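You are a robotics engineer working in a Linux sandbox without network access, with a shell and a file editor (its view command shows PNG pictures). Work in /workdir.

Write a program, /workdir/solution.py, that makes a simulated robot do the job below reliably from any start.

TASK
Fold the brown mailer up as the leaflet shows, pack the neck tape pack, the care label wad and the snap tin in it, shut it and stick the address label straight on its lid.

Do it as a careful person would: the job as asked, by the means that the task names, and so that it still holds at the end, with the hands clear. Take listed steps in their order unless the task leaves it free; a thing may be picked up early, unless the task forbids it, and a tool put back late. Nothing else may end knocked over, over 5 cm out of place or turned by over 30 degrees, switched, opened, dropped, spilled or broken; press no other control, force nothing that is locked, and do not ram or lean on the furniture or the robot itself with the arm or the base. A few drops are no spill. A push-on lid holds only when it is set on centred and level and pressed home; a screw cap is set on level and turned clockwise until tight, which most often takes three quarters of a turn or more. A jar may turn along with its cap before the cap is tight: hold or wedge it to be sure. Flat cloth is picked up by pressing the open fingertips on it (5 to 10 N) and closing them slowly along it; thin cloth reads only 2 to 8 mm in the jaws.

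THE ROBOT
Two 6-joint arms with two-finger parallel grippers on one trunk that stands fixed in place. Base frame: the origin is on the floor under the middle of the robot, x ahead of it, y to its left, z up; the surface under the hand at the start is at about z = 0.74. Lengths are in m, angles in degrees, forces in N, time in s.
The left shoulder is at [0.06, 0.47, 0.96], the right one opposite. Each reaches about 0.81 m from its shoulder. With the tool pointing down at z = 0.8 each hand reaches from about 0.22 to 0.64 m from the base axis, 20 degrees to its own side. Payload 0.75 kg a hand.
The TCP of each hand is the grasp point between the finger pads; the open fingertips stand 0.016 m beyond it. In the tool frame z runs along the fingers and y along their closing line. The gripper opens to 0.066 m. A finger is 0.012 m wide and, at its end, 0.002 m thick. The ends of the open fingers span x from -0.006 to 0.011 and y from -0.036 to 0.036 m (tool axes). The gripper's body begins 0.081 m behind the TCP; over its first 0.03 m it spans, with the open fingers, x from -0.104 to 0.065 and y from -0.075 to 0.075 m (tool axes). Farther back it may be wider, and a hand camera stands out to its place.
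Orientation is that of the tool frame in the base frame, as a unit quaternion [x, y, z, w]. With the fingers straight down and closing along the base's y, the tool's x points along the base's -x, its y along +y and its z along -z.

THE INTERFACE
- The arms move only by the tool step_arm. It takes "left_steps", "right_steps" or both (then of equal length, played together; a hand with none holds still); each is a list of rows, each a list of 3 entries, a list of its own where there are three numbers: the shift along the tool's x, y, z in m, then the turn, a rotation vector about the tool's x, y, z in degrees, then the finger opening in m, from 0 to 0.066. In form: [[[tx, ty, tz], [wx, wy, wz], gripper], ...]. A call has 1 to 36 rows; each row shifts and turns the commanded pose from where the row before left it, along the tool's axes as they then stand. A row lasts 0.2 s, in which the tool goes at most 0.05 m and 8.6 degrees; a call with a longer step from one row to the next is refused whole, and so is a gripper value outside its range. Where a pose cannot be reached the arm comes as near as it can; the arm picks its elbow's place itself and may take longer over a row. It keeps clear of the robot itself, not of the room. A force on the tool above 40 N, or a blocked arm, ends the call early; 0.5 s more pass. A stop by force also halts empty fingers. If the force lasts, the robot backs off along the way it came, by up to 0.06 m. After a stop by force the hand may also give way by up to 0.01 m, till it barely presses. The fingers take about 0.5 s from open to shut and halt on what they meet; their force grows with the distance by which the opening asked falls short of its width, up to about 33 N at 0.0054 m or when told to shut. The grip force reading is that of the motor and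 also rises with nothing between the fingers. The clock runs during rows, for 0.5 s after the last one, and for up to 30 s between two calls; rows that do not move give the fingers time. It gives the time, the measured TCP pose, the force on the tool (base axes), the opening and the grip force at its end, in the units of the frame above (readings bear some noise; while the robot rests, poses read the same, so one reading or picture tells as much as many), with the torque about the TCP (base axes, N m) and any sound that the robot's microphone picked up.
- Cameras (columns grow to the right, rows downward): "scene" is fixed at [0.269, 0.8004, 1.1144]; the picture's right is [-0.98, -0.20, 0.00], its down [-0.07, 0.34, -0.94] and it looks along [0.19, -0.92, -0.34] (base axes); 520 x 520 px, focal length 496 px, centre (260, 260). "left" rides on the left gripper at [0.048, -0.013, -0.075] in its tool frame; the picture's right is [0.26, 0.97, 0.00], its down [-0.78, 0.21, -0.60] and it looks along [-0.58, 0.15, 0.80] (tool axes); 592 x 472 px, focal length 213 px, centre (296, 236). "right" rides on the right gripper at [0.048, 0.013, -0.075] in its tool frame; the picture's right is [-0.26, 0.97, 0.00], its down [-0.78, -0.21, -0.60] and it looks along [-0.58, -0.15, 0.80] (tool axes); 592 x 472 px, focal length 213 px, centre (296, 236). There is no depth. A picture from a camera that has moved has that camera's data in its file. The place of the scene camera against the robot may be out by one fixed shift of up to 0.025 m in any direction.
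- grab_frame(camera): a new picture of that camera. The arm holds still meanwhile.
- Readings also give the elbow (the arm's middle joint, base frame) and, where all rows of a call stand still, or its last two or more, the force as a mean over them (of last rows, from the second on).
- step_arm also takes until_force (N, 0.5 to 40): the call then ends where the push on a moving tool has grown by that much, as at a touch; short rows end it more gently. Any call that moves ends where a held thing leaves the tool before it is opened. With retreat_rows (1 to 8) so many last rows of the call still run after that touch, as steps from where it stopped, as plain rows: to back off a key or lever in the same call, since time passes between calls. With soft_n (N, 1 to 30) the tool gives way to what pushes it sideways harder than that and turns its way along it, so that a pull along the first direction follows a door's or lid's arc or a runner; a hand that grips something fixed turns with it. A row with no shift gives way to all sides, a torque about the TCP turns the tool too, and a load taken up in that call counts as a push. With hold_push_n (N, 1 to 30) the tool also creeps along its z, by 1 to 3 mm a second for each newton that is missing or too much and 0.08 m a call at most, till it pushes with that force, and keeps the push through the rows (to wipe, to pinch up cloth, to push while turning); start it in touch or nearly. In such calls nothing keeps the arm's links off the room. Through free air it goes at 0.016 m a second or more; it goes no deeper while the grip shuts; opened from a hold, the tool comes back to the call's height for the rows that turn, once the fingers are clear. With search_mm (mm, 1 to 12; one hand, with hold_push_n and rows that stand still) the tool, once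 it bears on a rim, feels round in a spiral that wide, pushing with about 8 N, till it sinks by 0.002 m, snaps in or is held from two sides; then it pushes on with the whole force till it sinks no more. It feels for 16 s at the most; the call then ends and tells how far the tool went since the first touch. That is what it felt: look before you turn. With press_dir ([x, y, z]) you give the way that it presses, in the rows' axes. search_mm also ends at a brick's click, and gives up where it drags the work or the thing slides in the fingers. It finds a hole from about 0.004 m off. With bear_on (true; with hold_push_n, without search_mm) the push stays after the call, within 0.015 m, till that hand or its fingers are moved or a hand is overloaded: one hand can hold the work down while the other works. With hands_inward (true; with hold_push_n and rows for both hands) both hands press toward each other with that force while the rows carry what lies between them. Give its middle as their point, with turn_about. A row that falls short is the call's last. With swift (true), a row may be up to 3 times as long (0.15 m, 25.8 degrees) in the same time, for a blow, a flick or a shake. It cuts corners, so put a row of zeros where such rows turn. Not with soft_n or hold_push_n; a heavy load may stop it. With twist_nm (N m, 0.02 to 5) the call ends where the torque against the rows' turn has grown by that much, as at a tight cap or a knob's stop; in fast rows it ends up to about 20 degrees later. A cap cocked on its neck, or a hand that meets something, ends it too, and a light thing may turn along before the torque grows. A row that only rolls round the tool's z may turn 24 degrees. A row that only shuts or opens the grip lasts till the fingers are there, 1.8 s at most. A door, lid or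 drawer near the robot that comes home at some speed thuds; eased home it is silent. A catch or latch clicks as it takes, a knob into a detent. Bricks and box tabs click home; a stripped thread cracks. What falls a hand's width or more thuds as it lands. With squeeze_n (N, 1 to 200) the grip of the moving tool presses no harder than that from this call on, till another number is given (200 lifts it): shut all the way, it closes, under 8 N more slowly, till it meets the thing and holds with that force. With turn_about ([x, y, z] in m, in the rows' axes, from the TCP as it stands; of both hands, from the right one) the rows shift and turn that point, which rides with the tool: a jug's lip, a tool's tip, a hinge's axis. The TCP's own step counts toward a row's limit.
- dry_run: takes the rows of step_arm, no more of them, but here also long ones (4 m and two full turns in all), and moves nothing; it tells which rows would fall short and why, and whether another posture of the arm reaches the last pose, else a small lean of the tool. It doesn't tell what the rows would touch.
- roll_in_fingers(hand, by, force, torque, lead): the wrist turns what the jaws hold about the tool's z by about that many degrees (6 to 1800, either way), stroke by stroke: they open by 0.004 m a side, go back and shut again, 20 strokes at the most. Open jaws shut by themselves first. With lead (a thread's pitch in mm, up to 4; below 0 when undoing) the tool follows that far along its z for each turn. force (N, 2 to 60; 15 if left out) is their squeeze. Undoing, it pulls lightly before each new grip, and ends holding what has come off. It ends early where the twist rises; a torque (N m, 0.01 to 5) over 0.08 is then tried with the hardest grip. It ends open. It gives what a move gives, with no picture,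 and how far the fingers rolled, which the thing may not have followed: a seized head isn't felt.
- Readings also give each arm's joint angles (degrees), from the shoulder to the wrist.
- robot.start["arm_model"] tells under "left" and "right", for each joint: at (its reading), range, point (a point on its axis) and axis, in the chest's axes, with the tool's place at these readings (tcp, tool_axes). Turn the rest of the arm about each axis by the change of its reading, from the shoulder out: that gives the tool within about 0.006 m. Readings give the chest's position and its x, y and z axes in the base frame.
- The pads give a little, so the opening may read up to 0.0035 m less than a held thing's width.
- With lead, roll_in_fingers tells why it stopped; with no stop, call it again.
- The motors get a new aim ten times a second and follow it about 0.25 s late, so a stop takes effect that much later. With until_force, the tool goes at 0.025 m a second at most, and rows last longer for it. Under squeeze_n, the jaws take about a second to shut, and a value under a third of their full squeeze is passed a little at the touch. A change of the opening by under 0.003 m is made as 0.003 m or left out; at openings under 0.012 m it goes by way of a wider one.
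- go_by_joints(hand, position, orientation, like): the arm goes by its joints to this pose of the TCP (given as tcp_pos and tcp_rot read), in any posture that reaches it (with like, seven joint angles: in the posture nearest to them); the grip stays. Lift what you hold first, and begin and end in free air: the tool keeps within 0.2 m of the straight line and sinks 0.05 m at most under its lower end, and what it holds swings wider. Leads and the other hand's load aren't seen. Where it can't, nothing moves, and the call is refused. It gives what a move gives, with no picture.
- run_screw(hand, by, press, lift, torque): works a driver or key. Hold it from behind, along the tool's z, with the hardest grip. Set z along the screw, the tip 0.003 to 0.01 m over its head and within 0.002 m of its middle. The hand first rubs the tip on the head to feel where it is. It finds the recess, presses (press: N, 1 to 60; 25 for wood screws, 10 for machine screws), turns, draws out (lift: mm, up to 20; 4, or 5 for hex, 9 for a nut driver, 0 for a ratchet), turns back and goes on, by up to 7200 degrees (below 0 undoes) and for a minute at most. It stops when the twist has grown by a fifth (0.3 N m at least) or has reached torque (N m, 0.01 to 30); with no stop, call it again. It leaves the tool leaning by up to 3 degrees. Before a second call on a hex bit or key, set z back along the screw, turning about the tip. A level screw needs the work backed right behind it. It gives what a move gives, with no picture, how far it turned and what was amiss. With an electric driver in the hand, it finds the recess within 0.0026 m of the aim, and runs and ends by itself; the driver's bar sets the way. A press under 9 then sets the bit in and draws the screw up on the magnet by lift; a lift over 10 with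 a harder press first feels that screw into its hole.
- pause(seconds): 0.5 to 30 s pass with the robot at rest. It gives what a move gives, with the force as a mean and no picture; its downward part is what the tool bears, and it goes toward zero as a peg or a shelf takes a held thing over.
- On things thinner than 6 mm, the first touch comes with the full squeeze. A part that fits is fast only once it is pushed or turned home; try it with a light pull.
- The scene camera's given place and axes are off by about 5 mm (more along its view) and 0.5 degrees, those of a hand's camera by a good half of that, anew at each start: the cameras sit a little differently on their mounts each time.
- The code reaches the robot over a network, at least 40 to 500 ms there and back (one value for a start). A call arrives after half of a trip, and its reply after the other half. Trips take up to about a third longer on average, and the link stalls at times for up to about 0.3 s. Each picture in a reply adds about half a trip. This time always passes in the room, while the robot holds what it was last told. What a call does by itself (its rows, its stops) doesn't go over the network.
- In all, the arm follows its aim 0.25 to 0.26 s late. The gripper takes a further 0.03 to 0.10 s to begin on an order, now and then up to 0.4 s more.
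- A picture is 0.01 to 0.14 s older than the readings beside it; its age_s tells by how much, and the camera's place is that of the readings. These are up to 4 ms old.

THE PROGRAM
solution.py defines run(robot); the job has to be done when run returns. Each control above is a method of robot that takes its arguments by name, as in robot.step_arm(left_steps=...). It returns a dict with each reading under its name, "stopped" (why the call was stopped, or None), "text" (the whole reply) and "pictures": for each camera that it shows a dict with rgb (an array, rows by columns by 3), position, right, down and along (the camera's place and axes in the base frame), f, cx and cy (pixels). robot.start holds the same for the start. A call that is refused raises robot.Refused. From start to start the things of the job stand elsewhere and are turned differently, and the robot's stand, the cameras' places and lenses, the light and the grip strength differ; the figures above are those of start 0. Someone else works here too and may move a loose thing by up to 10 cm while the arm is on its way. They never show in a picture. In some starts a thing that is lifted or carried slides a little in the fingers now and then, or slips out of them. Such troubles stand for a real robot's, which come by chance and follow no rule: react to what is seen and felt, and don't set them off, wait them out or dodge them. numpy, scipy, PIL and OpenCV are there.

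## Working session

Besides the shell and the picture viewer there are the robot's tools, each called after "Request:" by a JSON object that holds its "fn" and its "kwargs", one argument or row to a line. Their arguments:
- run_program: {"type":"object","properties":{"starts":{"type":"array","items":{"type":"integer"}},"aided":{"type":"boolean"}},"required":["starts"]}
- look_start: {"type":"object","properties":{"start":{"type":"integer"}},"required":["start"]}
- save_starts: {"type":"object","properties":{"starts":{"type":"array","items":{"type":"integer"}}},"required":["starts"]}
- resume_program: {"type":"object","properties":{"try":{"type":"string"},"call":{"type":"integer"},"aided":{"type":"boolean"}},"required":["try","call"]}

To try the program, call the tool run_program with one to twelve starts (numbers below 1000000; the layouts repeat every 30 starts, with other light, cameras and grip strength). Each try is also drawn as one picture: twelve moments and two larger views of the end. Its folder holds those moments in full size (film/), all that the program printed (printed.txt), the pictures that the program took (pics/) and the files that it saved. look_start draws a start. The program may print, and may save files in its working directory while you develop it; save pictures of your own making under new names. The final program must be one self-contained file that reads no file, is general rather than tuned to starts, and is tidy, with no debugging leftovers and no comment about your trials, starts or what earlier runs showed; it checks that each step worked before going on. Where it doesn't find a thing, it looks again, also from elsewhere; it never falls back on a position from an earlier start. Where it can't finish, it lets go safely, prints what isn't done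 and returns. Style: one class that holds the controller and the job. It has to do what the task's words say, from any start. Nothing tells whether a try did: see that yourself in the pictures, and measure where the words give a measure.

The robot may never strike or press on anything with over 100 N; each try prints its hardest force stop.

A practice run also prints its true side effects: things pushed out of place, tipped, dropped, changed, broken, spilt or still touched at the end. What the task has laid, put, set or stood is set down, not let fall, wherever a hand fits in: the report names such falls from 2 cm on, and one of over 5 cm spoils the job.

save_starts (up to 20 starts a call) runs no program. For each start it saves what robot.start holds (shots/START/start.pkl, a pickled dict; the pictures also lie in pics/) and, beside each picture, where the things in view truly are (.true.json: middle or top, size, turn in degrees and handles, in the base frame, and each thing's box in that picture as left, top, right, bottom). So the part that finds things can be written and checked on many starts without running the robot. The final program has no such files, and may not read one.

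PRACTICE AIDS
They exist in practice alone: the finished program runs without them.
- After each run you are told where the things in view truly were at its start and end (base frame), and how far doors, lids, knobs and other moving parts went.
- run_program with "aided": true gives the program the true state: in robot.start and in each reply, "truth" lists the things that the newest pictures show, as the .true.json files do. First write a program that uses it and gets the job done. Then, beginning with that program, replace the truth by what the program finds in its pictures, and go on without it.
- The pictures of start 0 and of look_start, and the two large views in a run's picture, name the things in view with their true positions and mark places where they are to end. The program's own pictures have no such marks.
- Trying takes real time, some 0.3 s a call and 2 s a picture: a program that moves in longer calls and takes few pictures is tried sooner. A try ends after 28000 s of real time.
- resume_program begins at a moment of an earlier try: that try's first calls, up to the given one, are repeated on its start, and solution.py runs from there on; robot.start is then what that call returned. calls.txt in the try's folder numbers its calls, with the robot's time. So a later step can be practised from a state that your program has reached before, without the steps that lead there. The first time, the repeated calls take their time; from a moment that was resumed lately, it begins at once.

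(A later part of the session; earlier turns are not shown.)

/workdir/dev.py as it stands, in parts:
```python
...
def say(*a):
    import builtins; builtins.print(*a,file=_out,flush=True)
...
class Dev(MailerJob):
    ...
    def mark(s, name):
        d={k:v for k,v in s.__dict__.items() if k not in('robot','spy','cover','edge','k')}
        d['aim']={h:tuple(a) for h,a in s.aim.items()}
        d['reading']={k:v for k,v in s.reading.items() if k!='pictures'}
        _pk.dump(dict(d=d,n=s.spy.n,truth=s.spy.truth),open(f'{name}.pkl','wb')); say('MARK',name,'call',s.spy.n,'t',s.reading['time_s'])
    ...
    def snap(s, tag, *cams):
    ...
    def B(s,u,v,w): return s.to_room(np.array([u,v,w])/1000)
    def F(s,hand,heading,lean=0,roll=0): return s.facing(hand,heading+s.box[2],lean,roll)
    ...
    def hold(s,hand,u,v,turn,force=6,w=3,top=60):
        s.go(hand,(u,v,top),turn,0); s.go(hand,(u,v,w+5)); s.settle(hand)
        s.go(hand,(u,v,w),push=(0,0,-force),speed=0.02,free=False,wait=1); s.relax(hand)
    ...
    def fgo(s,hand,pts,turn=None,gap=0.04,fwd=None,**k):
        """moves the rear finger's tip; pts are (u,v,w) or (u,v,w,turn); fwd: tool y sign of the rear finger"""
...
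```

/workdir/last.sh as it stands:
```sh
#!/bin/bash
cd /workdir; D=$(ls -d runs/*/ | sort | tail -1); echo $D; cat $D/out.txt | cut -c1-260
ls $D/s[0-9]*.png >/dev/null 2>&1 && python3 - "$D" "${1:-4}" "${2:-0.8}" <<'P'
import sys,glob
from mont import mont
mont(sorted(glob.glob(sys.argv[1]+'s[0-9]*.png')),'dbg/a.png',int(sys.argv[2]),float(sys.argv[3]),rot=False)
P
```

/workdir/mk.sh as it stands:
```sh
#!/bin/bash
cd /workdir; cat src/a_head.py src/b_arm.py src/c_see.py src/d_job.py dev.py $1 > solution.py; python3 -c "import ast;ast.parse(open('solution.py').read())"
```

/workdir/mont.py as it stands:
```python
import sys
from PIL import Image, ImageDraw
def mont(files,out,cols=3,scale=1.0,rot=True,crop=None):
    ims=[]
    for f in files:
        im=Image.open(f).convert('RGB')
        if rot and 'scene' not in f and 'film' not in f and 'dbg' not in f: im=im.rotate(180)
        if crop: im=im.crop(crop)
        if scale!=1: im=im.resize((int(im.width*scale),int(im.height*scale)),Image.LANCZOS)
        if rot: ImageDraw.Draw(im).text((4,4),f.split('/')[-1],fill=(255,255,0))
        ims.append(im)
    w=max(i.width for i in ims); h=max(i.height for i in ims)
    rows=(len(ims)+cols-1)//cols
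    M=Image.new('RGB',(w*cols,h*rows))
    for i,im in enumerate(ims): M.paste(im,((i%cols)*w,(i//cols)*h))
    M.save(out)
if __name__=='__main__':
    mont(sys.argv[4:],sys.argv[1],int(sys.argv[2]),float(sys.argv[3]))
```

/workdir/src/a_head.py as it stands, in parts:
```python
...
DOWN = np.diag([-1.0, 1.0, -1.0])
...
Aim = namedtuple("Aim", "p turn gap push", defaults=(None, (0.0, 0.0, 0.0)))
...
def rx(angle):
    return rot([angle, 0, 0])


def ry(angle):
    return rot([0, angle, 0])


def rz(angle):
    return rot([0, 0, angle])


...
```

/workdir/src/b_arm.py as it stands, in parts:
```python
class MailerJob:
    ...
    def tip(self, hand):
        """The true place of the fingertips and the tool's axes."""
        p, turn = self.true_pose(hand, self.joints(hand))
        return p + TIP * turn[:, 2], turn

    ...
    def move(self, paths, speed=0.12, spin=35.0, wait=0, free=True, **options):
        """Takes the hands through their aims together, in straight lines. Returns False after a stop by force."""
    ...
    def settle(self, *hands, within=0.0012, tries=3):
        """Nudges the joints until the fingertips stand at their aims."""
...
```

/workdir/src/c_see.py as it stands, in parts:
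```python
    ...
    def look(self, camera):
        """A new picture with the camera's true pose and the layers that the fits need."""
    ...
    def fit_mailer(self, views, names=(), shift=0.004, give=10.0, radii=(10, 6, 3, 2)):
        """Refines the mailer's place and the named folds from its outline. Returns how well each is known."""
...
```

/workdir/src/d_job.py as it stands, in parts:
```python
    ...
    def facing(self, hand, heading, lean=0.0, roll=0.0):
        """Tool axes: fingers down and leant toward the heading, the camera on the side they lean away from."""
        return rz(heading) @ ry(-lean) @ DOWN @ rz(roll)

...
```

View /workdir/start0/pics/000_scene.png

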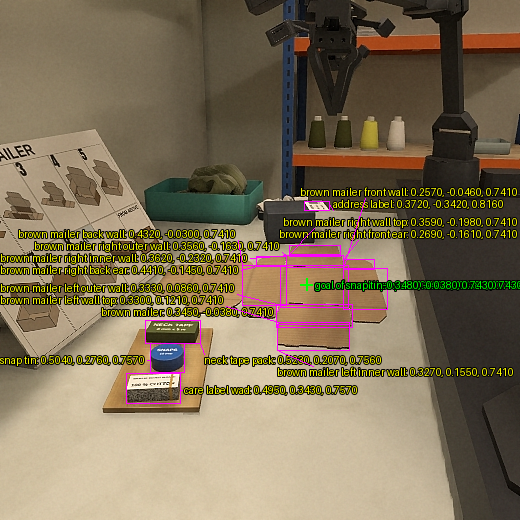

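```bash
cd /workdir && python3 lay.py
```

```text
['neck tape pack', 'trim board', 'label feeder', 'care label wad', 'address label', 'snap tin']
```

View /workdir/dbg/a.png

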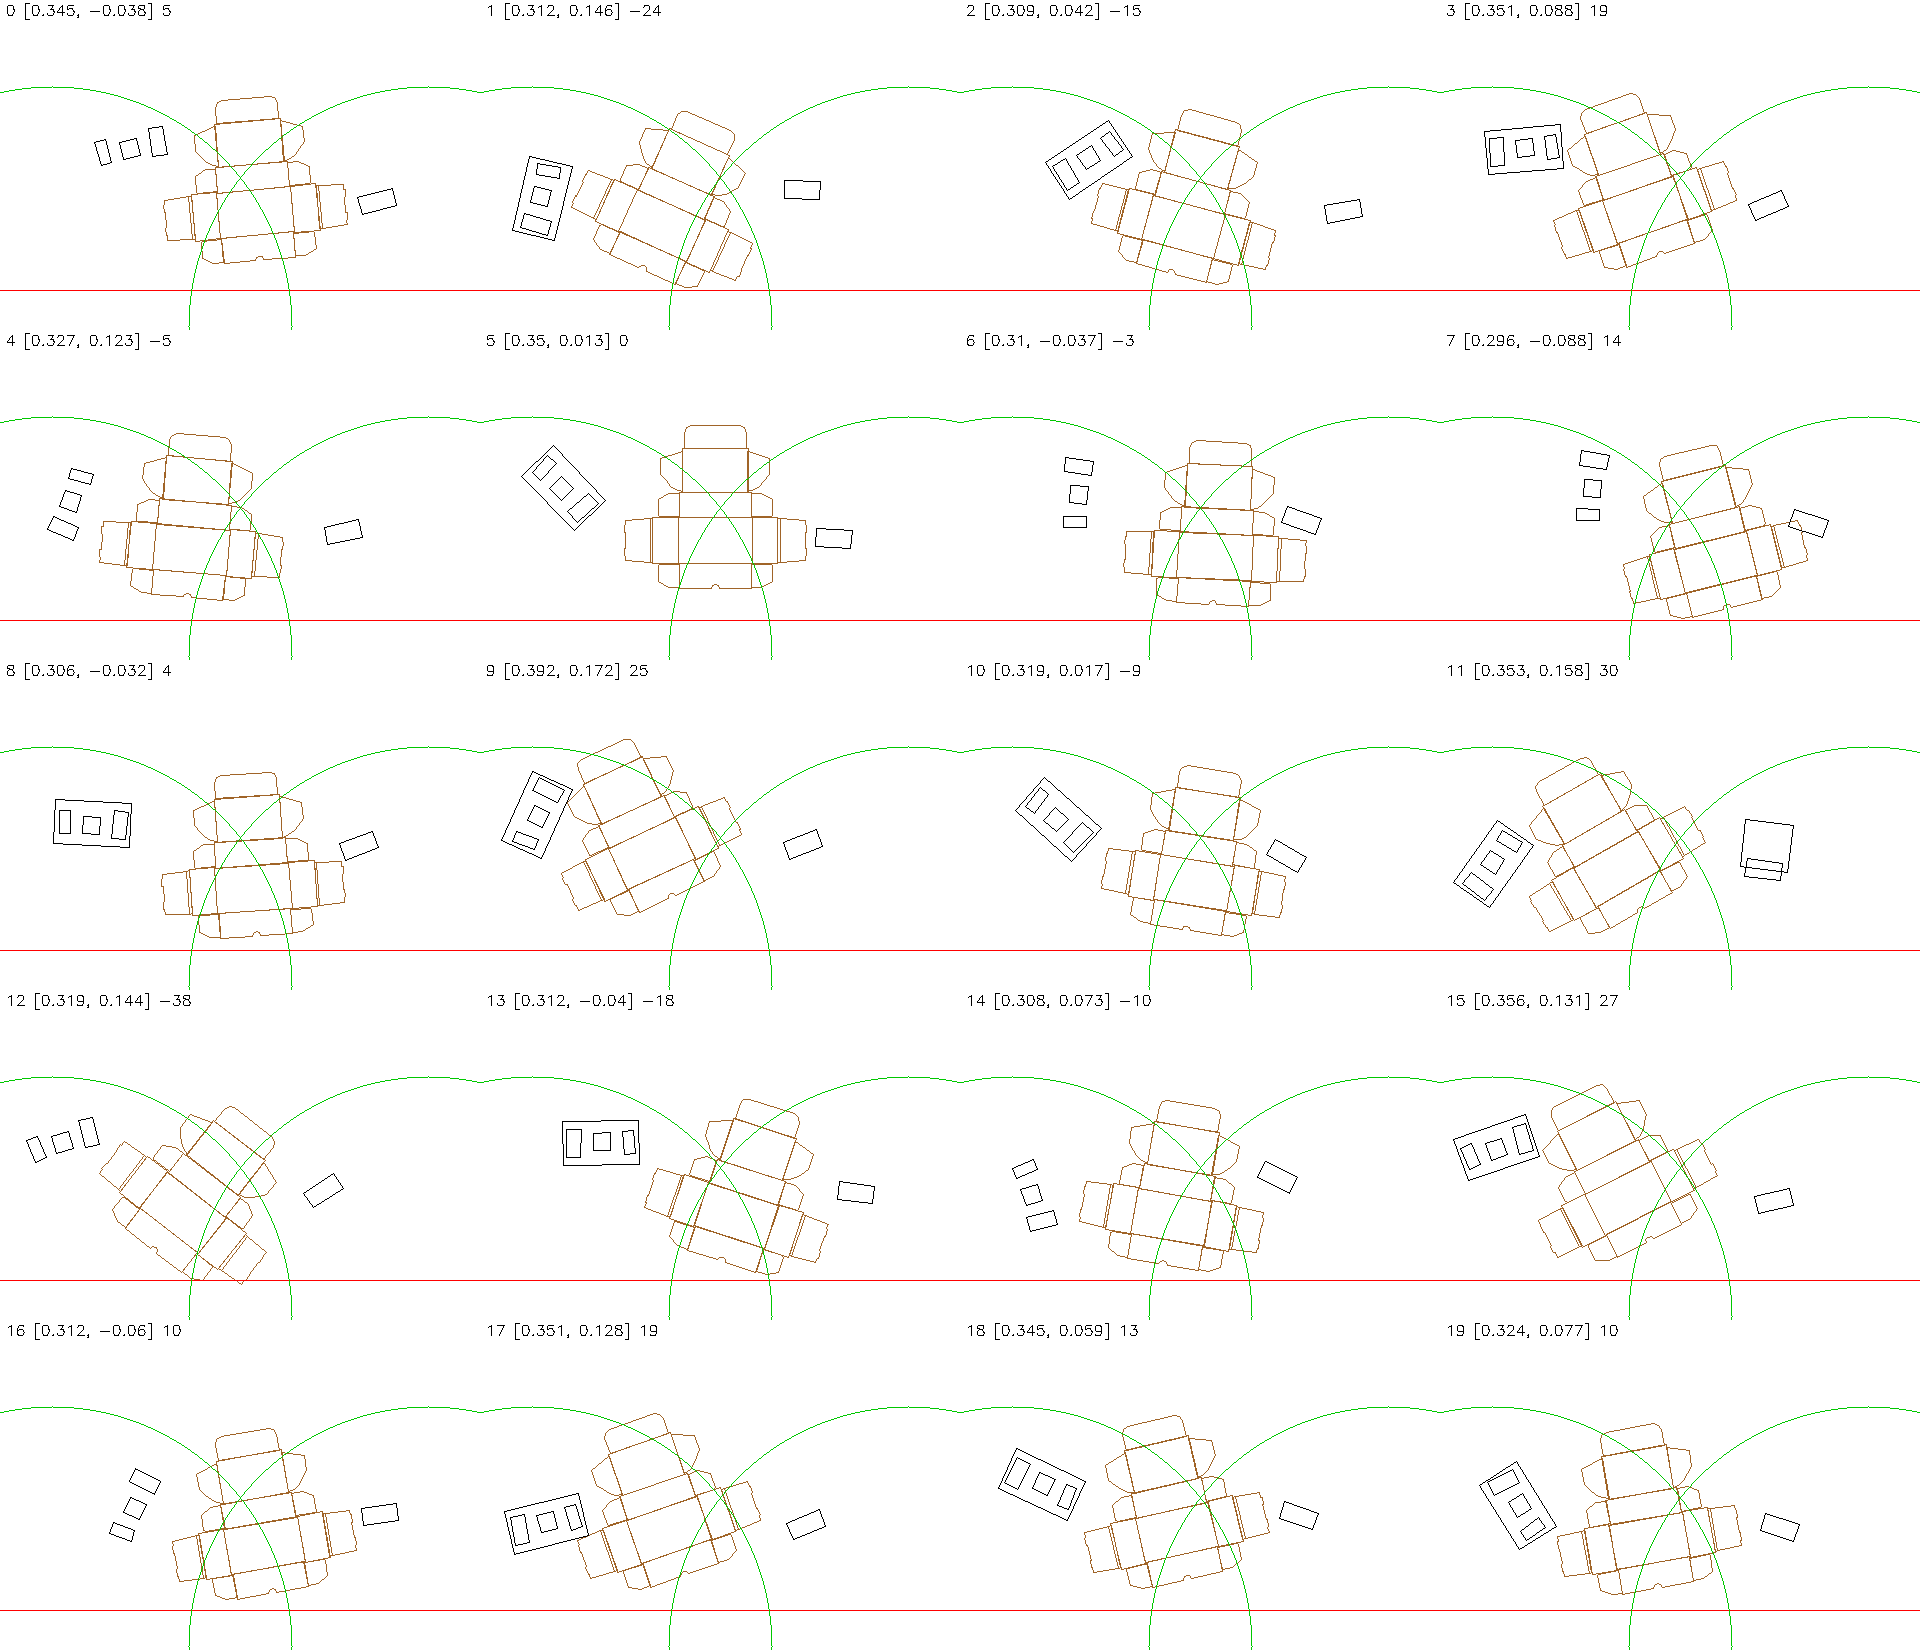

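```bash
cd /workdir && cat > e10.py <<'E'
def run(robot):
    j=Dev(robot,'/workdir/runs/010_start5/cal.pkl')
    j.hold('right',178,-30,j.F('right',55,45),force=15,w=10)
    def W(lean,side=0,roll=0): return rz(j.box[2])@ry(-side)@rx(-lean)@DOWN@rz(roll)
    def go(pts,R=W(14,8),gap=0.04,**k): return j.fgo('left',pts,R,gap,1,**k)
    U=183; D=8; H=7; w0=2
    go([(U,141,60)]); go([(U,141,w0+5)]); j.settle('left')
    go([(U,141,w0),(U,141,w0,None,(0,0,-D))],speed=0.02,free=False,wait=1); w0=j.fin[2]
    go([(U,135,w0,None,(0,-H,-D))],speed=0.02,free=False,wait=1)
    def arc(a,h,d=0,r=53.5): return (U,81.6+r*np.cos(np.radians(a)),w0+r*np.sin(np.radians(a)),None,-h*np.array([0,np.cos(np.radians(a)),np.sin(np.radians(a))])-(0,0,d))
    go([arc(0,H,D*.6),arc(0,H,D*.3),arc(0,H),arc(3,H)]+[arc(a,H) for a in (10,20,30,40,50,60,68)],speed=0.05,free=False); j.snap('68','left')
    go([arc(62,0,0,70)],speed=0.05,free=False,wait=1); j.snap('off','left')
    if j.spy.truth['left lid wing']['now']<15: return
    j.go('right',(178,-30,50)); j.hold('right',-20,-135,j.F('right',80,15),force=10,w=7)
    go([(U,150,40)],W(52)); go([(U,145,6)],W(52)); go([(U,108,6)],W(52),speed=0.05); j.snap('under','left')
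    j.mark('wing')
    def lid(a,r=U-56.6,v=108): return (56.6+r*np.cos(np.radians(a)),v,4+r*np.sin(np.radians(a)),W(52,0,a*0.9))
    go([lid(a) for a in (10,20,30)],speed=0.08); j.snap('30','left','scene')
    go([lid(a) for a in (45,60)],speed=0.08); j.snap('60','scene')
    go([lid(a) for a in (75,90)],speed=0.08); j.snap('90','scene')
    go([lid(a) for a in (105,120)],speed=0.08); j.snap('120','left','scene')
    go([lid(a) for a in (105,90)]+[lid(90,v=160)],speed=0.08); j.snap('off','left','scene')
    j.mark('end')
E
./mk.sh e10.py
```

```text
(no output)
```

Request:
{"fn": "resume_program", "kwargs": {
  "try": "010_start5",
  "call": 37,
  "aided": true
}}

```text
start 5: the program ran to its end; ended at 108 s after 36 calls; force stops 0; side effects: tp box right side is still touched; picture: runs/024_start5/film.png
truly, at the start (base frame, m): brown mailer middle [0.35, 0.013, 0.741], turned -90.0 degrees; neck tape pack middle [0.432, 0.344, 0.756], turned 131.0 degrees; brown mailer inside top [0.354, 0.013, 0.743], turned -90.0 degrees; care label wad middle [0.531, 0.441, 0.757], turned 138.0 degrees; snap tin middle [0.48, 0.397, 0.757], turned 134.0 degrees; address label middle [0.355, -0.283, 0.816], turned -94.0 degrees; brown mailer front wall middle [0.263, 0.013, 0.741], turned to 0.0 degrees (shut 90.0, open 0.0); brown mailer right front ear middle [0.263, -0.102, 0.741], turned to -0.0 degrees (shut 90.0, open 0.0); trim board middle [0.481, 0.392, 0.744], turned 134.0 degrees; brown mailer right outer wall middle [0.35, -0.112, 0.741], turned to -0.0 degrees (shut 90.0, open 0.0); brown mailer left front ear middle [0.264, 0.128, 0.741], turned to -0.0 degrees (shut 90.0, open 0.0); brown mailer right wall top middle [0.35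, -0.147, 0.741], turned to 0.0 degrees (shut 90.0, open 0.0); brown mailer back wall middle [0.439, 0.013, 0.741], turned to -0.0 degrees (shut 90.0, open 0.0); brown mailer left outer wall middle [0.351, 0.138, 0.741], turned to -0.0 degrees (shut 90.0, open 0.0); brown mailer right back ear middle [0.437, -0.102, 0.741], turned to 0.0 degrees (shut 90.0, open 0.0); brown mailer right inner wall middle [0.35, -0.181, 0.741], turned to 0.0 degrees (shut 90.0, open 0.0)
truly, at the end (base frame, m): brown mailer middle [0.349, 0.012, 0.742], turned -91.0 degrees; neck tape pack middle [0.432, 0.344, 0.756], turned 131.0 degrees; brown mailer inside top [0.353, 0.012, 0.743], turned -91.0 degrees; care label wad middle [0.531, 0.441, 0.757], turned 138.0 degrees; address label middle [0.355, -0.283, 0.816], turned -94.0 degrees; brown mailer right outer wall middle [0.348, -0.113, 0.741], turned to -0.0 degrees (shut 90.0, open 0.0); brown mailer right wall top middle [0.348, -0.148, 0.742], turned to 0.8 degrees (shut 90.0, open 0.0); brown mailer right inner wall middle [0.347, -0.182, 0.742], turned to -0.0 degrees (shut 90.0, open 0.0); brown mailer right front ear middle [0.261, -0.102, 0.742], turned to 0.7 degrees (shut 90.0, open 0.0); brown mailer right back ear middle [0.435, -0.104, 0.742], turned to 0.7 degrees (shut 90.0, open 0.0); brown mailer left inner wall middle [0.352, 0.206, 0.742], turned to -0.0 degrees (shut 90.0, open 0.0); brown mailer left outer wall middle [0.351, 0.137, 0.742], turned to 0.3 degrees (shut 90.0, open 0.0); brown mailer front wall middle [0.262, 0.013, 0.742], turned to 0.0 degrees (shut 90.0, open 0.0); brown mailer left back ear middle [0.437, 0.126, 0.742], turned to 0.0 degrees (shut 90.0, open 0.0); brown mailer back wall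 middle [0.438, 0.011, 0.742], turned to 0.0 degrees (shut 90.0, open 0.0); label feeder middle [0.416, -0.287, 0.777], turned -94.0 degrees
truly, parts that move: brown mailer front wall turns from 90 (shut) to 0 (open) degrees: 0 at the start, 0 to 0 on the way, 0 at the end; brown mailer right front ear turns from 90 (shut) to 0 (open) degrees: -0 at the start, -0 to 7.5 on the way, 0.7 at the end; brown mailer right outer wall turns from 90 (shut) to 0 (open) degrees: -0 at the start, -0 to 8.1 on the way, -0 at the end; brown mailer left front ear turns from 90 (shut) to 0 (open) degrees: -0 at the start, -0 to -0 on the way, 0 at the end; brown mailer right wall top turns from 90 (shut) to 0 (open) degrees: 0 at the start, 0 to 0.8 on the way, 0.8 at the end; brown mailer back wall turns from 90 (shut) to 0 (open) degrees: -0 at the start, -0 to 4.1 on the way, 0 at the end; brown mailer left outer wall turns from 90 (shut) to 0 (open) degrees: -0 at the start, -0 to 0.3 on the way, 0.3 at the end; brown mailer right back ear turns from 90 (shut) to 0 (open) degrees: 0 at the start, 0 to 7.1 on the way, 0.7 at the end
```

```bash
cd /workdir && ./last.sh 4 0.7
```

```text
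runs/024_start5/
    finger [184.  141.5  59.5] [-10.2   6.2   0.6]
    finger [182.7 140.5   7.6] [ 2.1 -1.2  2.8]
    finger [182.2 141.1   2.3] [ 0.5 -1.  14.9]
    finger [181.6 134.9   2.7] [-10.1  15.3  16.2]
    finger [182.6 112.9  44.7] [-15.4  18.   11.3]
[47] 68 box [0.35, 0.013, 0.742] -1 t0 lw=52 | l[182.3  93.4  49.1] F[-15  18  11] r[178.3 -31.7  11.3] F[ 0  0 17]
    finger [183.8 117.4  61.6] [12.3 -8.2 -1.8]
[49] off box [0.35, 0.013, 0.742] -1 t0 lw=23 | l[183.   97.9  66.2] F[12 -8 -2] r[178.4 -31.5  12. ] F[ 1 -2 18]
    finger [184.3 151.8  42.7] [ 2.2 -1.4  2.1]
    finger [182.9 145.2   8.5] [-8.6  3.7  3.2]
    finger [183.8 109.    5.6] [-9.1  5.1  3.4]
[60] under box [0.349, 0.012, 0.742] -1 t0 lw=23 | l[184.   96.7  21.4] F[-9  5  3] r[ -21.1 -136.6    7.2] F[-1  0  8]
MARK wing call 60 t 94.7
    finger [165.5 109.6  65.2] [10.6 -2.5 -5.2]
[63] 30 box [0.349, 0.011, 0.755] -1 t8 B=4 L=2 rfe=8 rbe=7 ro=8 lw=34 | l[156.4  98.6  79.2] F[11 -2 -5] r[ -21.1 -136.7    7.2] F[-2  0  9]
    finger [122.2 107.3 114.1] [ 8.  -3.2 -3.7]
[65] 60 box [0.349, 0.012, 0.742] -1 t0 L=2? rt=1 lw=23 | l[106.  100.  123.3] F[ 8 -3 -4] r[ -21.2 -136.8    7.1] F[0 0 8]
    finger [ 55.7 107.  129.7] [ 7.1 -2.9 -2.4]
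[67] 90 box [0.349, 0.012, 0.742] -1 t0 L=2? rt=1 lw=23? | l[ 36.  105.1 132.1] F[ 7 -3 -2] r[ -21.2 -136.8    7.1] F[-1  0  8]
    finger [ -5.4 107.3 113.8] [ 6.4 -3.  -4.9]
[70] 120 box [0.349, 0.012, 0.742] -1 t0 L=2? rt=1 lw=23? | l[-24.4 111.2 108.8] F[ 6 -3 -5] r[ -21.2 -136.8    7.1] F[ 0  0 10]
    finger [ 55.8 157.5 130.5] [ 6.8 -3.6 -3.5]
[73] off box [0.349, 0.012, 0.742] -1 t0 L=2? rt=1 lw=23? | l[ 36.  155.6 132.9] F[ 7 -4 -4] r[ -21.  -136.5    7.3] F[0 1 8]
MARK end call 73 t 107.7
```

View /workdir/dbg/a.png

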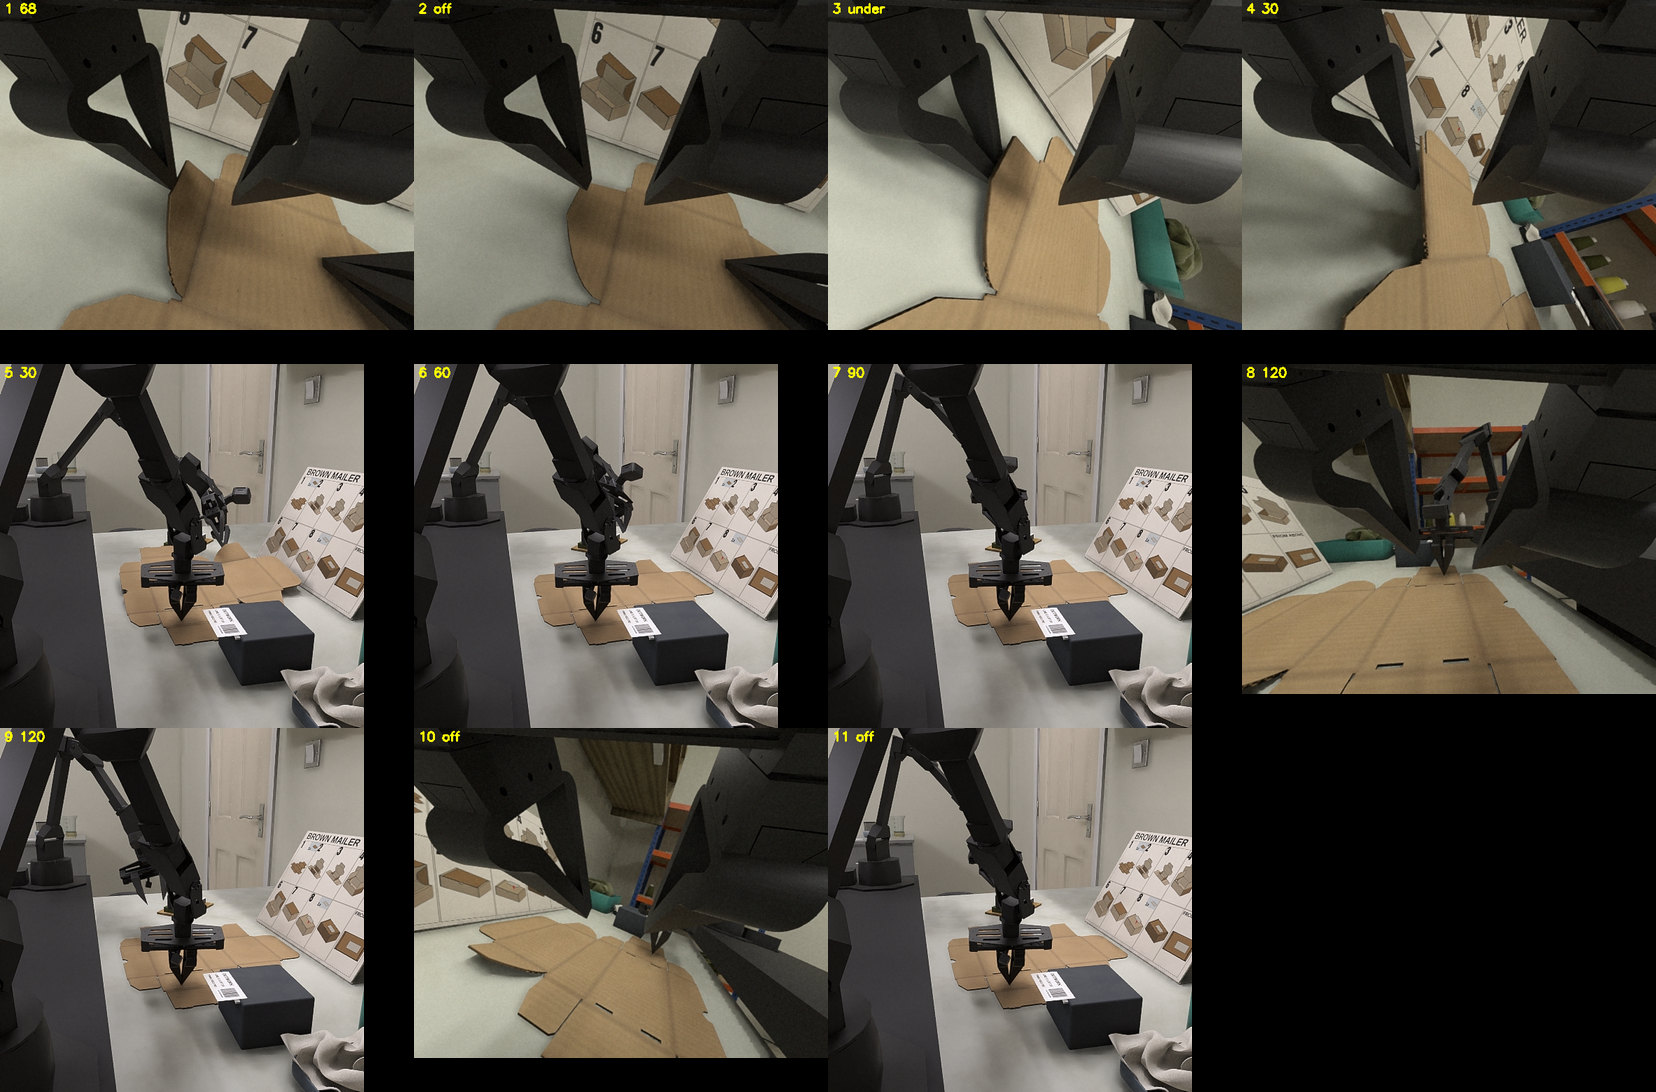

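```bash
cd /workdir && cat > e11.py <<'E'
def run(robot):
    j=Dev(robot,'/workdir/runs/024_start5/wing.pkl')
    def W(lean,side=0,roll=0): return rz(j.box[2])@ry(-side)@rx(-lean)@DOWN@rz(roll)
    def go(pts,R=W(14,8),gap=0.04,**k): return j.fgo('left',pts,R,gap,1,**k)
    j.go('right',(-20,-135,40)); j.hold('right',-20,-45,j.F('right',65,35),force=10,w=8,top=40)
    U=183
    def lid(a,r=U-56.6,v=108): return (56.6+r*np.cos(np.radians(a)),v,4+r*np.sin(np.radians(a)),W(52,0,a*0.9))
    go([lid(a) for a in (10,20,30)],speed=0.08); j.snap('30','left')
    go([lid(a) for a in (45,60)],speed=0.08); j.snap('60','left')
    go([lid(a) for a in (75,85)],speed=0.08); j.snap('85','left','scene')
    go([lid(a) for a in (70,55,45)]+[lid(45,v=165)],speed=0.08); j.snap('off','left','scene')
    j.go('right',(-20,-60,80))
    j.mark('back1')
    j.move({'left':Aim(j.B(0,170,130),j.F('left',-70,30),0.0),'right':Aim(j.B(0,-170,130),j.F('right',70,30),0.0)},wait=1)
    vs=j.snap('view','left','right')
    j.angles['back']=45; j.angles['left wing']=25
    sd=j.fit_mailer(vs,('back','lid','left wing'),radii=(20,12,6,3,2)); say(j.box*(1000,1000,1),{k:round(v,1) for k,v in j.angles.items() if v},sd*1000)
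    _pk.dump(vs,open('views.pkl','wb'))
    j.mark('back2')
E
./mk.sh e11.py
```

```text
(no output)
```

Request:
{"fn": "resume_program", "kwargs": {
  "try": "024_start5",
  "call": 60,
  "aided": true
}}

```text
start 5: the program ran to its end; ended at 116 s after 19 calls; force stops 0; side effects: none; picture: runs/025_start5/film.png
truly, at the start (base frame, m): brown mailer middle [0.35, 0.013, 0.741], turned -90.0 degrees; neck tape pack middle [0.432, 0.344, 0.756], turned 131.0 degrees; brown mailer inside top [0.354, 0.013, 0.743], turned -90.0 degrees; care label wad middle [0.531, 0.441, 0.757], turned 138.0 degrees; snap tin middle [0.48, 0.397, 0.757], turned 134.0 degrees; address label middle [0.355, -0.283, 0.816], turned -94.0 degrees; brown mailer front wall middle [0.263, 0.013, 0.741], turned to 0.0 degrees (shut 90.0, open 0.0); brown mailer right front ear middle [0.263, -0.102, 0.741], turned to -0.0 degrees (shut 90.0, open 0.0); trim board middle [0.481, 0.392, 0.744], turned 134.0 degrees; brown mailer right outer wall middle [0.35, -0.112, 0.741], turned to -0.0 degrees (shut 90.0, open 0.0); brown mailer left front ear middle [0.264, 0.128, 0.741], turned to -0.0 degrees (shut 90.0, open 0.0); brown mailer right wall top middle [0.35, -0.147, 0.741], turned to 0.0 degrees (shut 90.0, open 0.0); brown mailer back wall middle [0.439, 0.013, 0.741], turned to -0.0 degrees (shut 90.0, open 0.0); brown mailer left outer wall middle [0.351, 0.138, 0.741], turned to -0.0 degrees (shut 90.0, open 0.0); brown mailer right back ear middle [0.437, -0.102, 0.741], turned to 0.0 degrees (shut 90.0, open 0.0); brown mailer right inner wall middle [0.35, -0.181, 0.741], turned to 0.0 degrees (shut 90.0, open 0.0)
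truly, at the end (base frame, m): brown mailer middle [0.348, 0.01, 0.742], turned -91.0 degrees; neck tape pack middle [0.432, 0.344, 0.756], turned 131.0 degrees; brown mailer inside top [0.352, 0.01, 0.743], turned -91.0 degrees; care label wad middle [0.531, 0.441, 0.757], turned 138.0 degrees; address label middle [0.355, -0.283, 0.816], turned -94.0 degrees; brown mailer left inner wall middle [0.351, 0.204, 0.742], turned to -0.0 degrees (shut 90.0, open 0.0); brown mailer left wall top middle [0.35, 0.17, 0.742], turned to -0.0 degrees (shut 90.0, open 0.0); brown mailer right inner wall middle [0.346, -0.184, 0.742], turned to -0.0 degrees (shut 90.0, open 0.0); brown mailer right wall top middle [0.346, -0.15, 0.742], turned to 0.3 degrees (shut 90.0, open 0.0); brown mailer right outer wall middle [0.346, -0.115, 0.742], turned to 0.0 degrees (shut 90.0, open 0.0); brown mailer left outer wall middle [0.35, 0.135, 0.742], turned to 0.0 degrees (shut 90.0, open 0.0); label feeder middle [0.416, -0.287, 0.777], turned -94.0 degrees; brown mailer right back ear middle [0.433, -0.106, 0.742], turned to 0.0 degrees (shut 90.0, open 0.0); brown mailer left front ear middle [0.263, 0.126, 0.742], turned to 0.0 degrees (shut 90.0, open 0.0); brown mailer right front ear middle [0.26, -0.103, 0.742], turned to 0.0 degrees (shut 90.0, open 0.0); brown mailer left back ear middle [0.436, 0.124, 0.742], turned to 0.0 degrees (shut 90.0, open 0.0)
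truly, parts that move: brown mailer front wall turns from 90 (shut) to 0 (open) degrees: 0 at the start, 0 to 0 on the way, 0 at the end; brown mailer right front ear turns from 90 (shut) to 0 (open) degrees: -0 at the start, -0 to -0 on the way, 0 at the end; brown mailer right outer wall turns from 90 (shut) to 0 (open) degrees: -0 at the start, -0 to -0 on the way, 0 at the end; brown mailer left front ear turns from 90 (shut) to 0 (open) degrees: -0 at the start, -0 to -0 on the way, 0 at the end; brown mailer right wall top turns from 90 (shut) to 0 (open) degrees: 0 at the start, 0 to 0.3 on the way, 0.3 at the end; brown mailer back wall turns from 90 (shut) to 0 (open) degrees: -0 at the start, -0 to 11.2 on the way, 0.2 at the end; brown mailer left outer wall turns from 90 (shut) to 0 (open) degrees: -0 at the start, -0 to -0 on the way, 0 at the end; brown mailer right back ear turns from 90 (shut) to 0 (open) degrees: 0 at the start, 0 to 0 on the way, 0 at the end
```

```bash
cd /workdir && ./last.sh 4 0.6
```

```text
runs/025_start5/
    finger [166.8 109.1  61.8] [10.7 -2.8 -5.9]
[67] 30 box [0.349, 0.012, 0.742] -1 t0 B=11 L=5 lw=49 | l[157.7  98.1  75.8] F[11 -3 -6] r[-19.6 -44.6  10.1] F[-1 -2 10]
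    finger [120.3 106.4 115.3] [ 9.7 -2.9 -3.2]
[69] 60 box [0.349, 0.012, 0.741] -1 t0 L=5? lw=24 | l[104.1  99.2 124.6] F[10 -3 -3] r[-19.7 -44.9  10. ] F[-1 -2  9]
    finger [ 67.9 107.8 131.9] [ 8.  -2.1 -3.6]
[72] 85 box [0.349, 0.012, 0.741] -1 t0 L=5? lw=24? | l[ 48.4 104.9 135.5] F[ 8 -2 -4] r[-19.6 -44.6  10.1] F[ 0 -1  9]
    finger [144.8 165.   92.1] [ 8.4 -3.2 -4. ]
[75] off box [0.349, 0.012, 0.741] -1 t0 L=5? lw=24 | l[131.8 155.7 104.1] F[ 8 -3 -4] r[-19.9 -44.4  10.1] F[ 0 -2  9]
MARK back1 call 76 t 113.3
[79] view box [0.348, 0.01, 0.742] -1 t0 L=5? lw=24? | l[  1.2 170.5 130.2] F[ 6 -4 -2] r[   1.4 -171.2  132.1] F[ 6  5 -3]
[350.9  11.7  -0.8] {'back': np.float64(51.8), 'lid': np.float64(0.4), 'left wing': np.float64(25.0)} [    0.1     0.2    37.9  2206.   3133.8 10000. ]
MARK back2 call 79 t 115.7
```

View /workdir/dbg/a.png

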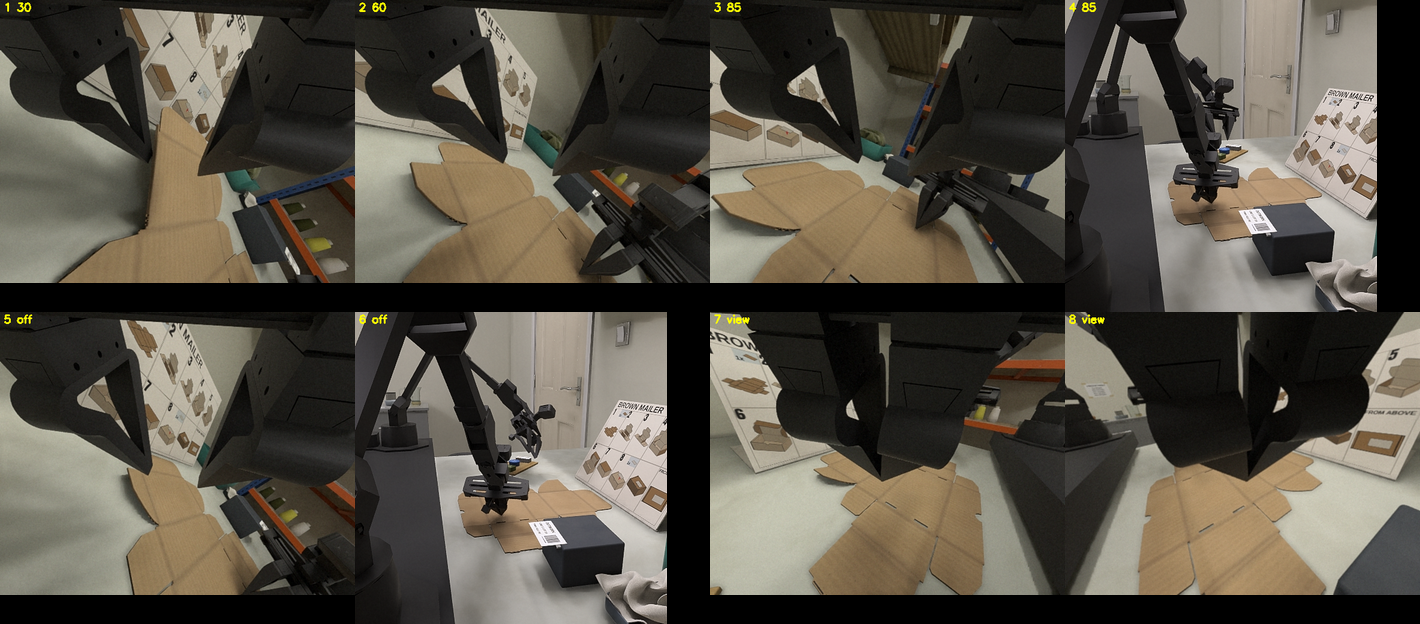

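```bash
cd /workdir && cat > e12.py <<'E'
def run(robot):
    j=Dev(robot,'/workdir/runs/025_start5/back2.pkl')
    def W(lean,side=0,roll=0): return rz(j.box[2])@ry(-side)@rx(-lean)@DOWN@rz(roll)
    def go(pts,R=W(52),gap=0.04,**k): return j.fgo('left',pts,R,gap,1,**k)
    j.hold('right',-20,-45,j.F('right',65,35),force=14,w=8,top=40)
    U=175
    go([(U,150,60)]); go([(U,145,6)]); go([(U,96,5)],speed=0.05)
    def lid(a,v=66,r=U-56.6): return (56.6+r*np.cos(np.radians(a)),v,2+r*np.sin(np.radians(a)),W(52,0,a*0.9))
    go([lid(6,86),lid(12,74),lid(20)],speed=0.06); j.snap('20','left')
    go([lid(a) for a in (30,45,60)],speed=0.08); j.snap('60','left')
    go([lid(a) for a in (75,88)],speed=0.08); j.snap('85','left','scene')
    go([lid(a) for a in (70,55,40)]+[lid(40,v=165)],speed=0.08); j.snap('off','left','scene')
    j.go('right',(-20,-60,80))
    j.move({'left':Aim(j.B(-40,170,150),j.F('left',-60,35),0.066),'right':Aim(j.B(-40,-170,150),j.F('right',60,35),0.066)},wait=1)
    vs=j.snap('view','left','right')
    j.angles['back']=50; j.angles['left wing']=25
    sd=j.fit_mailer(vs,('back','lid','left wing'),radii=(20,12,6,3,2)); say(j.box*(1000,1000,1),{k:round(float(v),1) for k,v in j.angles.items() if v},sd)
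    _pk.dump(vs,open('views.pkl','wb'))
    j.mark('back2')
E
./mk.sh e12.py
```

```text
(no output)
```

Request:
{"fn": "resume_program", "kwargs": {
  "try": "025_start5",
  "call": 79,
  "aided": true
}}

```text
start 5: the program ran to its end; ended at 145 s after 21 calls; force stops 0; side effects: none; picture: runs/026_start5/film.png
truly, at the start (base frame, m): brown mailer middle [0.35, 0.013, 0.741], turned -90.0 degrees; neck tape pack middle [0.432, 0.344, 0.756], turned 131.0 degrees; brown mailer inside top [0.354, 0.013, 0.743], turned -90.0 degrees; care label wad middle [0.531, 0.441, 0.757], turned 138.0 degrees; snap tin middle [0.48, 0.397, 0.757], turned 134.0 degrees; address label middle [0.355, -0.283, 0.816], turned -94.0 degrees; brown mailer front wall middle [0.263, 0.013, 0.741], turned to 0.0 degrees (shut 90.0, open 0.0); brown mailer right front ear middle [0.263, -0.102, 0.741], turned to -0.0 degrees (shut 90.0, open 0.0); trim board middle [0.481, 0.392, 0.744], turned 134.0 degrees; brown mailer right outer wall middle [0.35, -0.112, 0.741], turned to -0.0 degrees (shut 90.0, open 0.0); brown mailer left front ear middle [0.264, 0.128, 0.741], turned to -0.0 degrees (shut 90.0, open 0.0); brown mailer right wall top middle [0.35, -0.147, 0.741], turned to 0.0 degrees (shut 90.0, open 0.0); brown mailer back wall middle [0.439, 0.013, 0.741], turned to -0.0 degrees (shut 90.0, open 0.0); brown mailer left outer wall middle [0.351, 0.138, 0.741], turned to -0.0 degrees (shut 90.0, open 0.0); brown mailer right back ear middle [0.437, -0.102, 0.741], turned to 0.0 degrees (shut 90.0, open 0.0); brown mailer right inner wall middle [0.35, -0.181, 0.741], turned to 0.0 degrees (shut 90.0, open 0.0)
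truly, at the end (base frame, m): brown mailer middle [0.348, 0.005, 0.742], turned -93.0 degrees; neck tape pack middle [0.432, 0.344, 0.756], turned 131.0 degrees; brown mailer inside top [0.352, 0.005, 0.743], turned -93.0 degrees; care label wad middle [0.531, 0.441, 0.757], turned 138.0 degrees; snap tin middle [0.48, 0.397, 0.757], turned 134.0 degrees; address label middle [0.355, -0.283, 0.816], turned -94.0 degrees; brown mailer right wall top middle [0.339, -0.155, 0.742], turned to 0.3 degrees (shut 90.0, open 0.0); brown mailer right inner wall middle [0.338, -0.189, 0.742], turned to -0.0 degrees (shut 90.0, open 0.0); brown mailer left inner wall middle [0.359, 0.199, 0.742], turned to 0.0 degrees (shut 90.0, open 0.0); brown mailer left wall top middle [0.358, 0.165, 0.742], turned to 0.0 degrees (shut 90.0, open 0.0); brown mailer right outer wall middle [0.341, -0.12, 0.741], turned to -0.0 degrees (shut 90.0, open 0.0); brown mailer left front ear middle [0.268, 0.125, 0.742], turned to 0.0 degrees (shut 90.0, open 0.0); brown mailer left outer wall middle [0.356, 0.13, 0.742], turned to 0.0 degrees (shut 90.0, open 0.0); brown mailer right front ear middle [0.255, -0.105, 0.742], turned to 0.0 degrees (shut 90.0, open 0.0); brown mailer right back ear middle [0.422, -0.114, 0.76], turned to 0.0 degrees (shut 90.0, open 0.0); brown mailer left back ear middle [0.435, 0.115, 0.76], turned to 0.0 degrees (shut 90.0, open 0.0)
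truly, parts that move: brown mailer front wall turns from 90 (shut) to 0 (open) degrees: 0 at the start, 0 to 0 on the way, 0 at the end; brown mailer right front ear turns from 90 (shut) to 0 (open) degrees: -0 at the start, -0 to -0 on the way, 0 at the end; brown mailer right outer wall turns from 90 (shut) to 0 (open) degrees: -0 at the start, -0 to -0 on the way, -0 at the end; brown mailer left front ear turns from 90 (shut) to 0 (open) degrees: -0 at the start, -0 to -0 on the way, 0 at the end; brown mailer right wall top turns from 90 (shut) to 0 (open) degrees: 0 at the start, 0 to 0.3 on the way, 0.3 at the end; brown mailer back wall turns from 90 (shut) to 0 (open) degrees: -0 at the start, -0 to 90.9 on the way, 38.8 at the end; brown mailer left outer wall turns from 90 (shut) to 0 (open) degrees: -0 at the start, -0 to -0 on the way, 0 at the end; brown mailer right back ear turns from 90 (shut) to 0 (open) degrees: 0 at the start, 0 to 0 on the way, 0 at the end
```

```bash
cd /workdir && ./last.sh 4 0.6
```

```text
runs/026_start5/
    finger [172.6 147.6  59.7] [-9.4  2.1  3. ]
    finger [174.1 146.4   5. ] [-8.3  4.7  4.3]
    finger [175.3  97.5   2.6] [-10.6   5.5   5. ]
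    finger [172.5  75.7  35.8] [13.3 -1.7 -6.9]
[88] 20 box [0.35, 0.009, 0.741] -2 t0 B=15 L=7 lw=35 | l[166.4  63.8  50.6] F[13 -2 -7] r[-19.8 -46.1   9.5] F[-2 -4 17]
    finger [116.1  67.  104.3] [11.7 -3.5 -5.1]
[90] 60 box [0.352, 0.008, 0.741] -3 t0 B=62 L=7 lw=25 | l[100.   59.7 113.6] F[12 -4 -5] r[-19.3 -47.1   9.1] F[ 0 -3 15]
    finger [ 59.9  63.9 121.2] [ 9.8 -4.3 -4. ]
[93] 85 box [0.352, 0.008, 0.741] -3 t0 B=91 L=7 lw=25 | l[ 40.3  61.5 124. ] F[10 -4 -4] r[-19.4 -46.9   9.3] F[ 0 -2 14]
    finger [146.1 165.7  79.3] [ 8.2 -3.8 -4.7]
[96] off box [0.352, 0.008, 0.741] -3 t0 B=40 L=7? lw=25 | l[134.3 155.7  92. ] F[ 8 -4 -5] r[-19.5 -46.9   9.3] F[ 0 -2 14]
[100] view box [0.348, 0.005, 0.742] -3 t0 B=39? L=7? lw=25? | l[-42.7 167.9 147.8] F[ 6 -4 -1] r[ -37.  -170.7  150.1] F[ 5  6 -3]
[351.4   6.2  -3.2] {'back': 38.5, 'lid': 1.2, 'left wing': 23.6} [0.  0.  0.  0.5 0.8 1.4]
MARK back2 call 100 t 144.0
```

View /workdir/dbg/a.png

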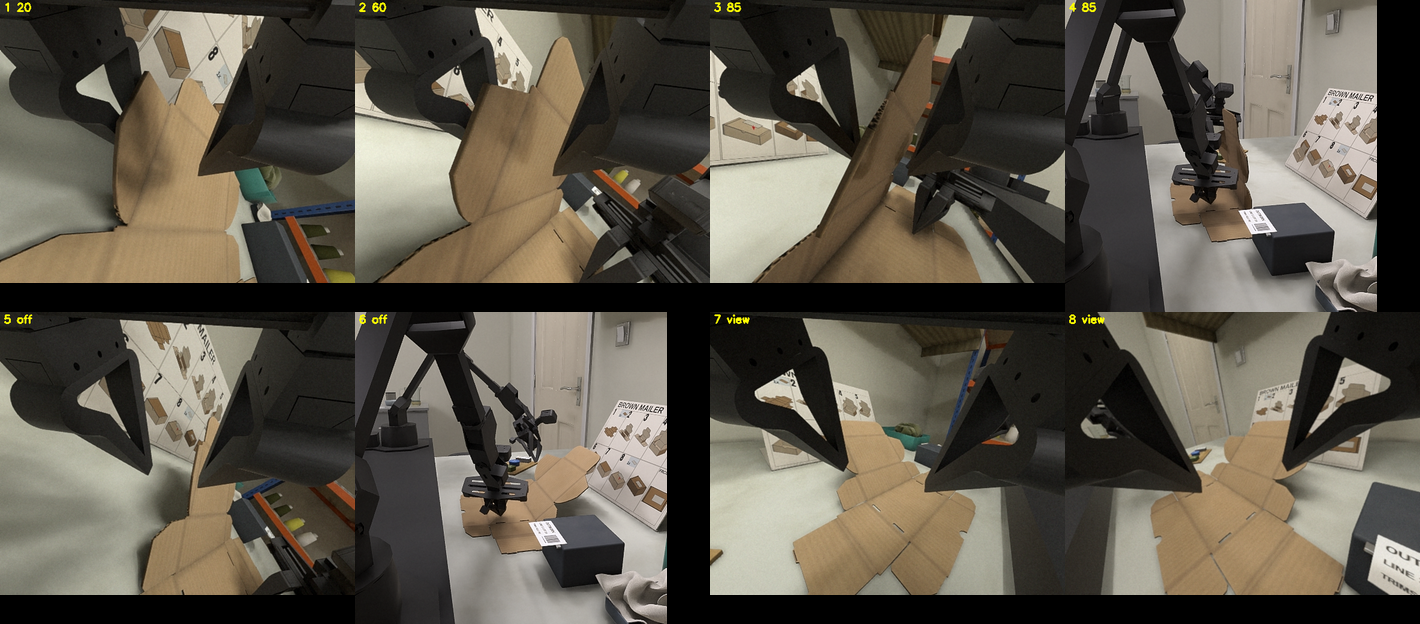

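```bash
cd /workdir && cat gripview.py; cat > e13.py <<'E'
def run(robot):
    j=Dev(robot,'/workdir/runs/010_start5/cal.pkl')
    vs=[]
    j.move({'left':Aim(np.array([0.33,0.13,0.86]),j.facing('left',-90,0),0.066)},wait=2)
    j.move({'right':Aim(np.array([0.33,-0.13,1.0]),j.facing('right',90,50),0.066)},wait=2)
    for roll in (0,-90,90,45):
        j.move({'left':Aim(np.array([0.33,0.13,0.86]),j.facing('left',-90,0,roll),0.066)},wait=2)
        v=j.look('right'); vs.append((v['rgb'],v['pose'],v['f'],v['cx'],v['cy'],j.tip('left')))
    _pk.dump(vs,open('views.pkl','wb'))
E
./mk.sh e13.py
```

```text
import pickle,numpy as np,cv2
exec(open('src/a_head.py').read().split('class MailerJob')[0])
L=pickle.load(open('runs/010_start5/grip.pkl','rb'))
ims=[]
for i in (0,2,3,4):
    v,(tip,turn),gap=L[i]
    eye,axes=v['pose']
    a=turn[:,1] if i in (0,4) else turn[:,0]
    s=3.0
    X,Z=np.meshgrid(np.arange(-80,80,1/s),np.arange(-170,20,1/s))
    P=tip+X[...,None]*a/1000+Z[...,None]*turn[:,2]/1000
    loc=(P-eye)@axes
    px=(v['f']*loc[...,:2]/loc[...,2:]+(v['cx']-.5,v['cy']-.5)).astype(np.float32)
    im=cv2.remap(v['rgb'],px,None,cv2.INTER_CUBIC)[...,::-1].copy()
    im=(255*(im/255.)**0.6).astype(np.uint8)
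    for x in range(-80,80,20):
        cv2.line(im,(int((x+80)*s),0),(int((x+80)*s),im.shape[0]),(0,255,255) if x else (0,0,255),1)
        cv2.putText(im,str(x),(int((x+80)*s),12),0,0.4,(0,0,255))
    for z in range(-160,20,20):
        cv2.line(im,(0,int((z+170)*s)),(im.shape[1],int((z+170)*s)),(0,255,255) if z else (0,0,255),1)
        cv2.putText(im,str(z),(0,int((z+170)*s)),0,0.4,(0,0,255))
    ims.append(im)
cv2.imwrite('dbg/a.png',np.hstack(ims))
```

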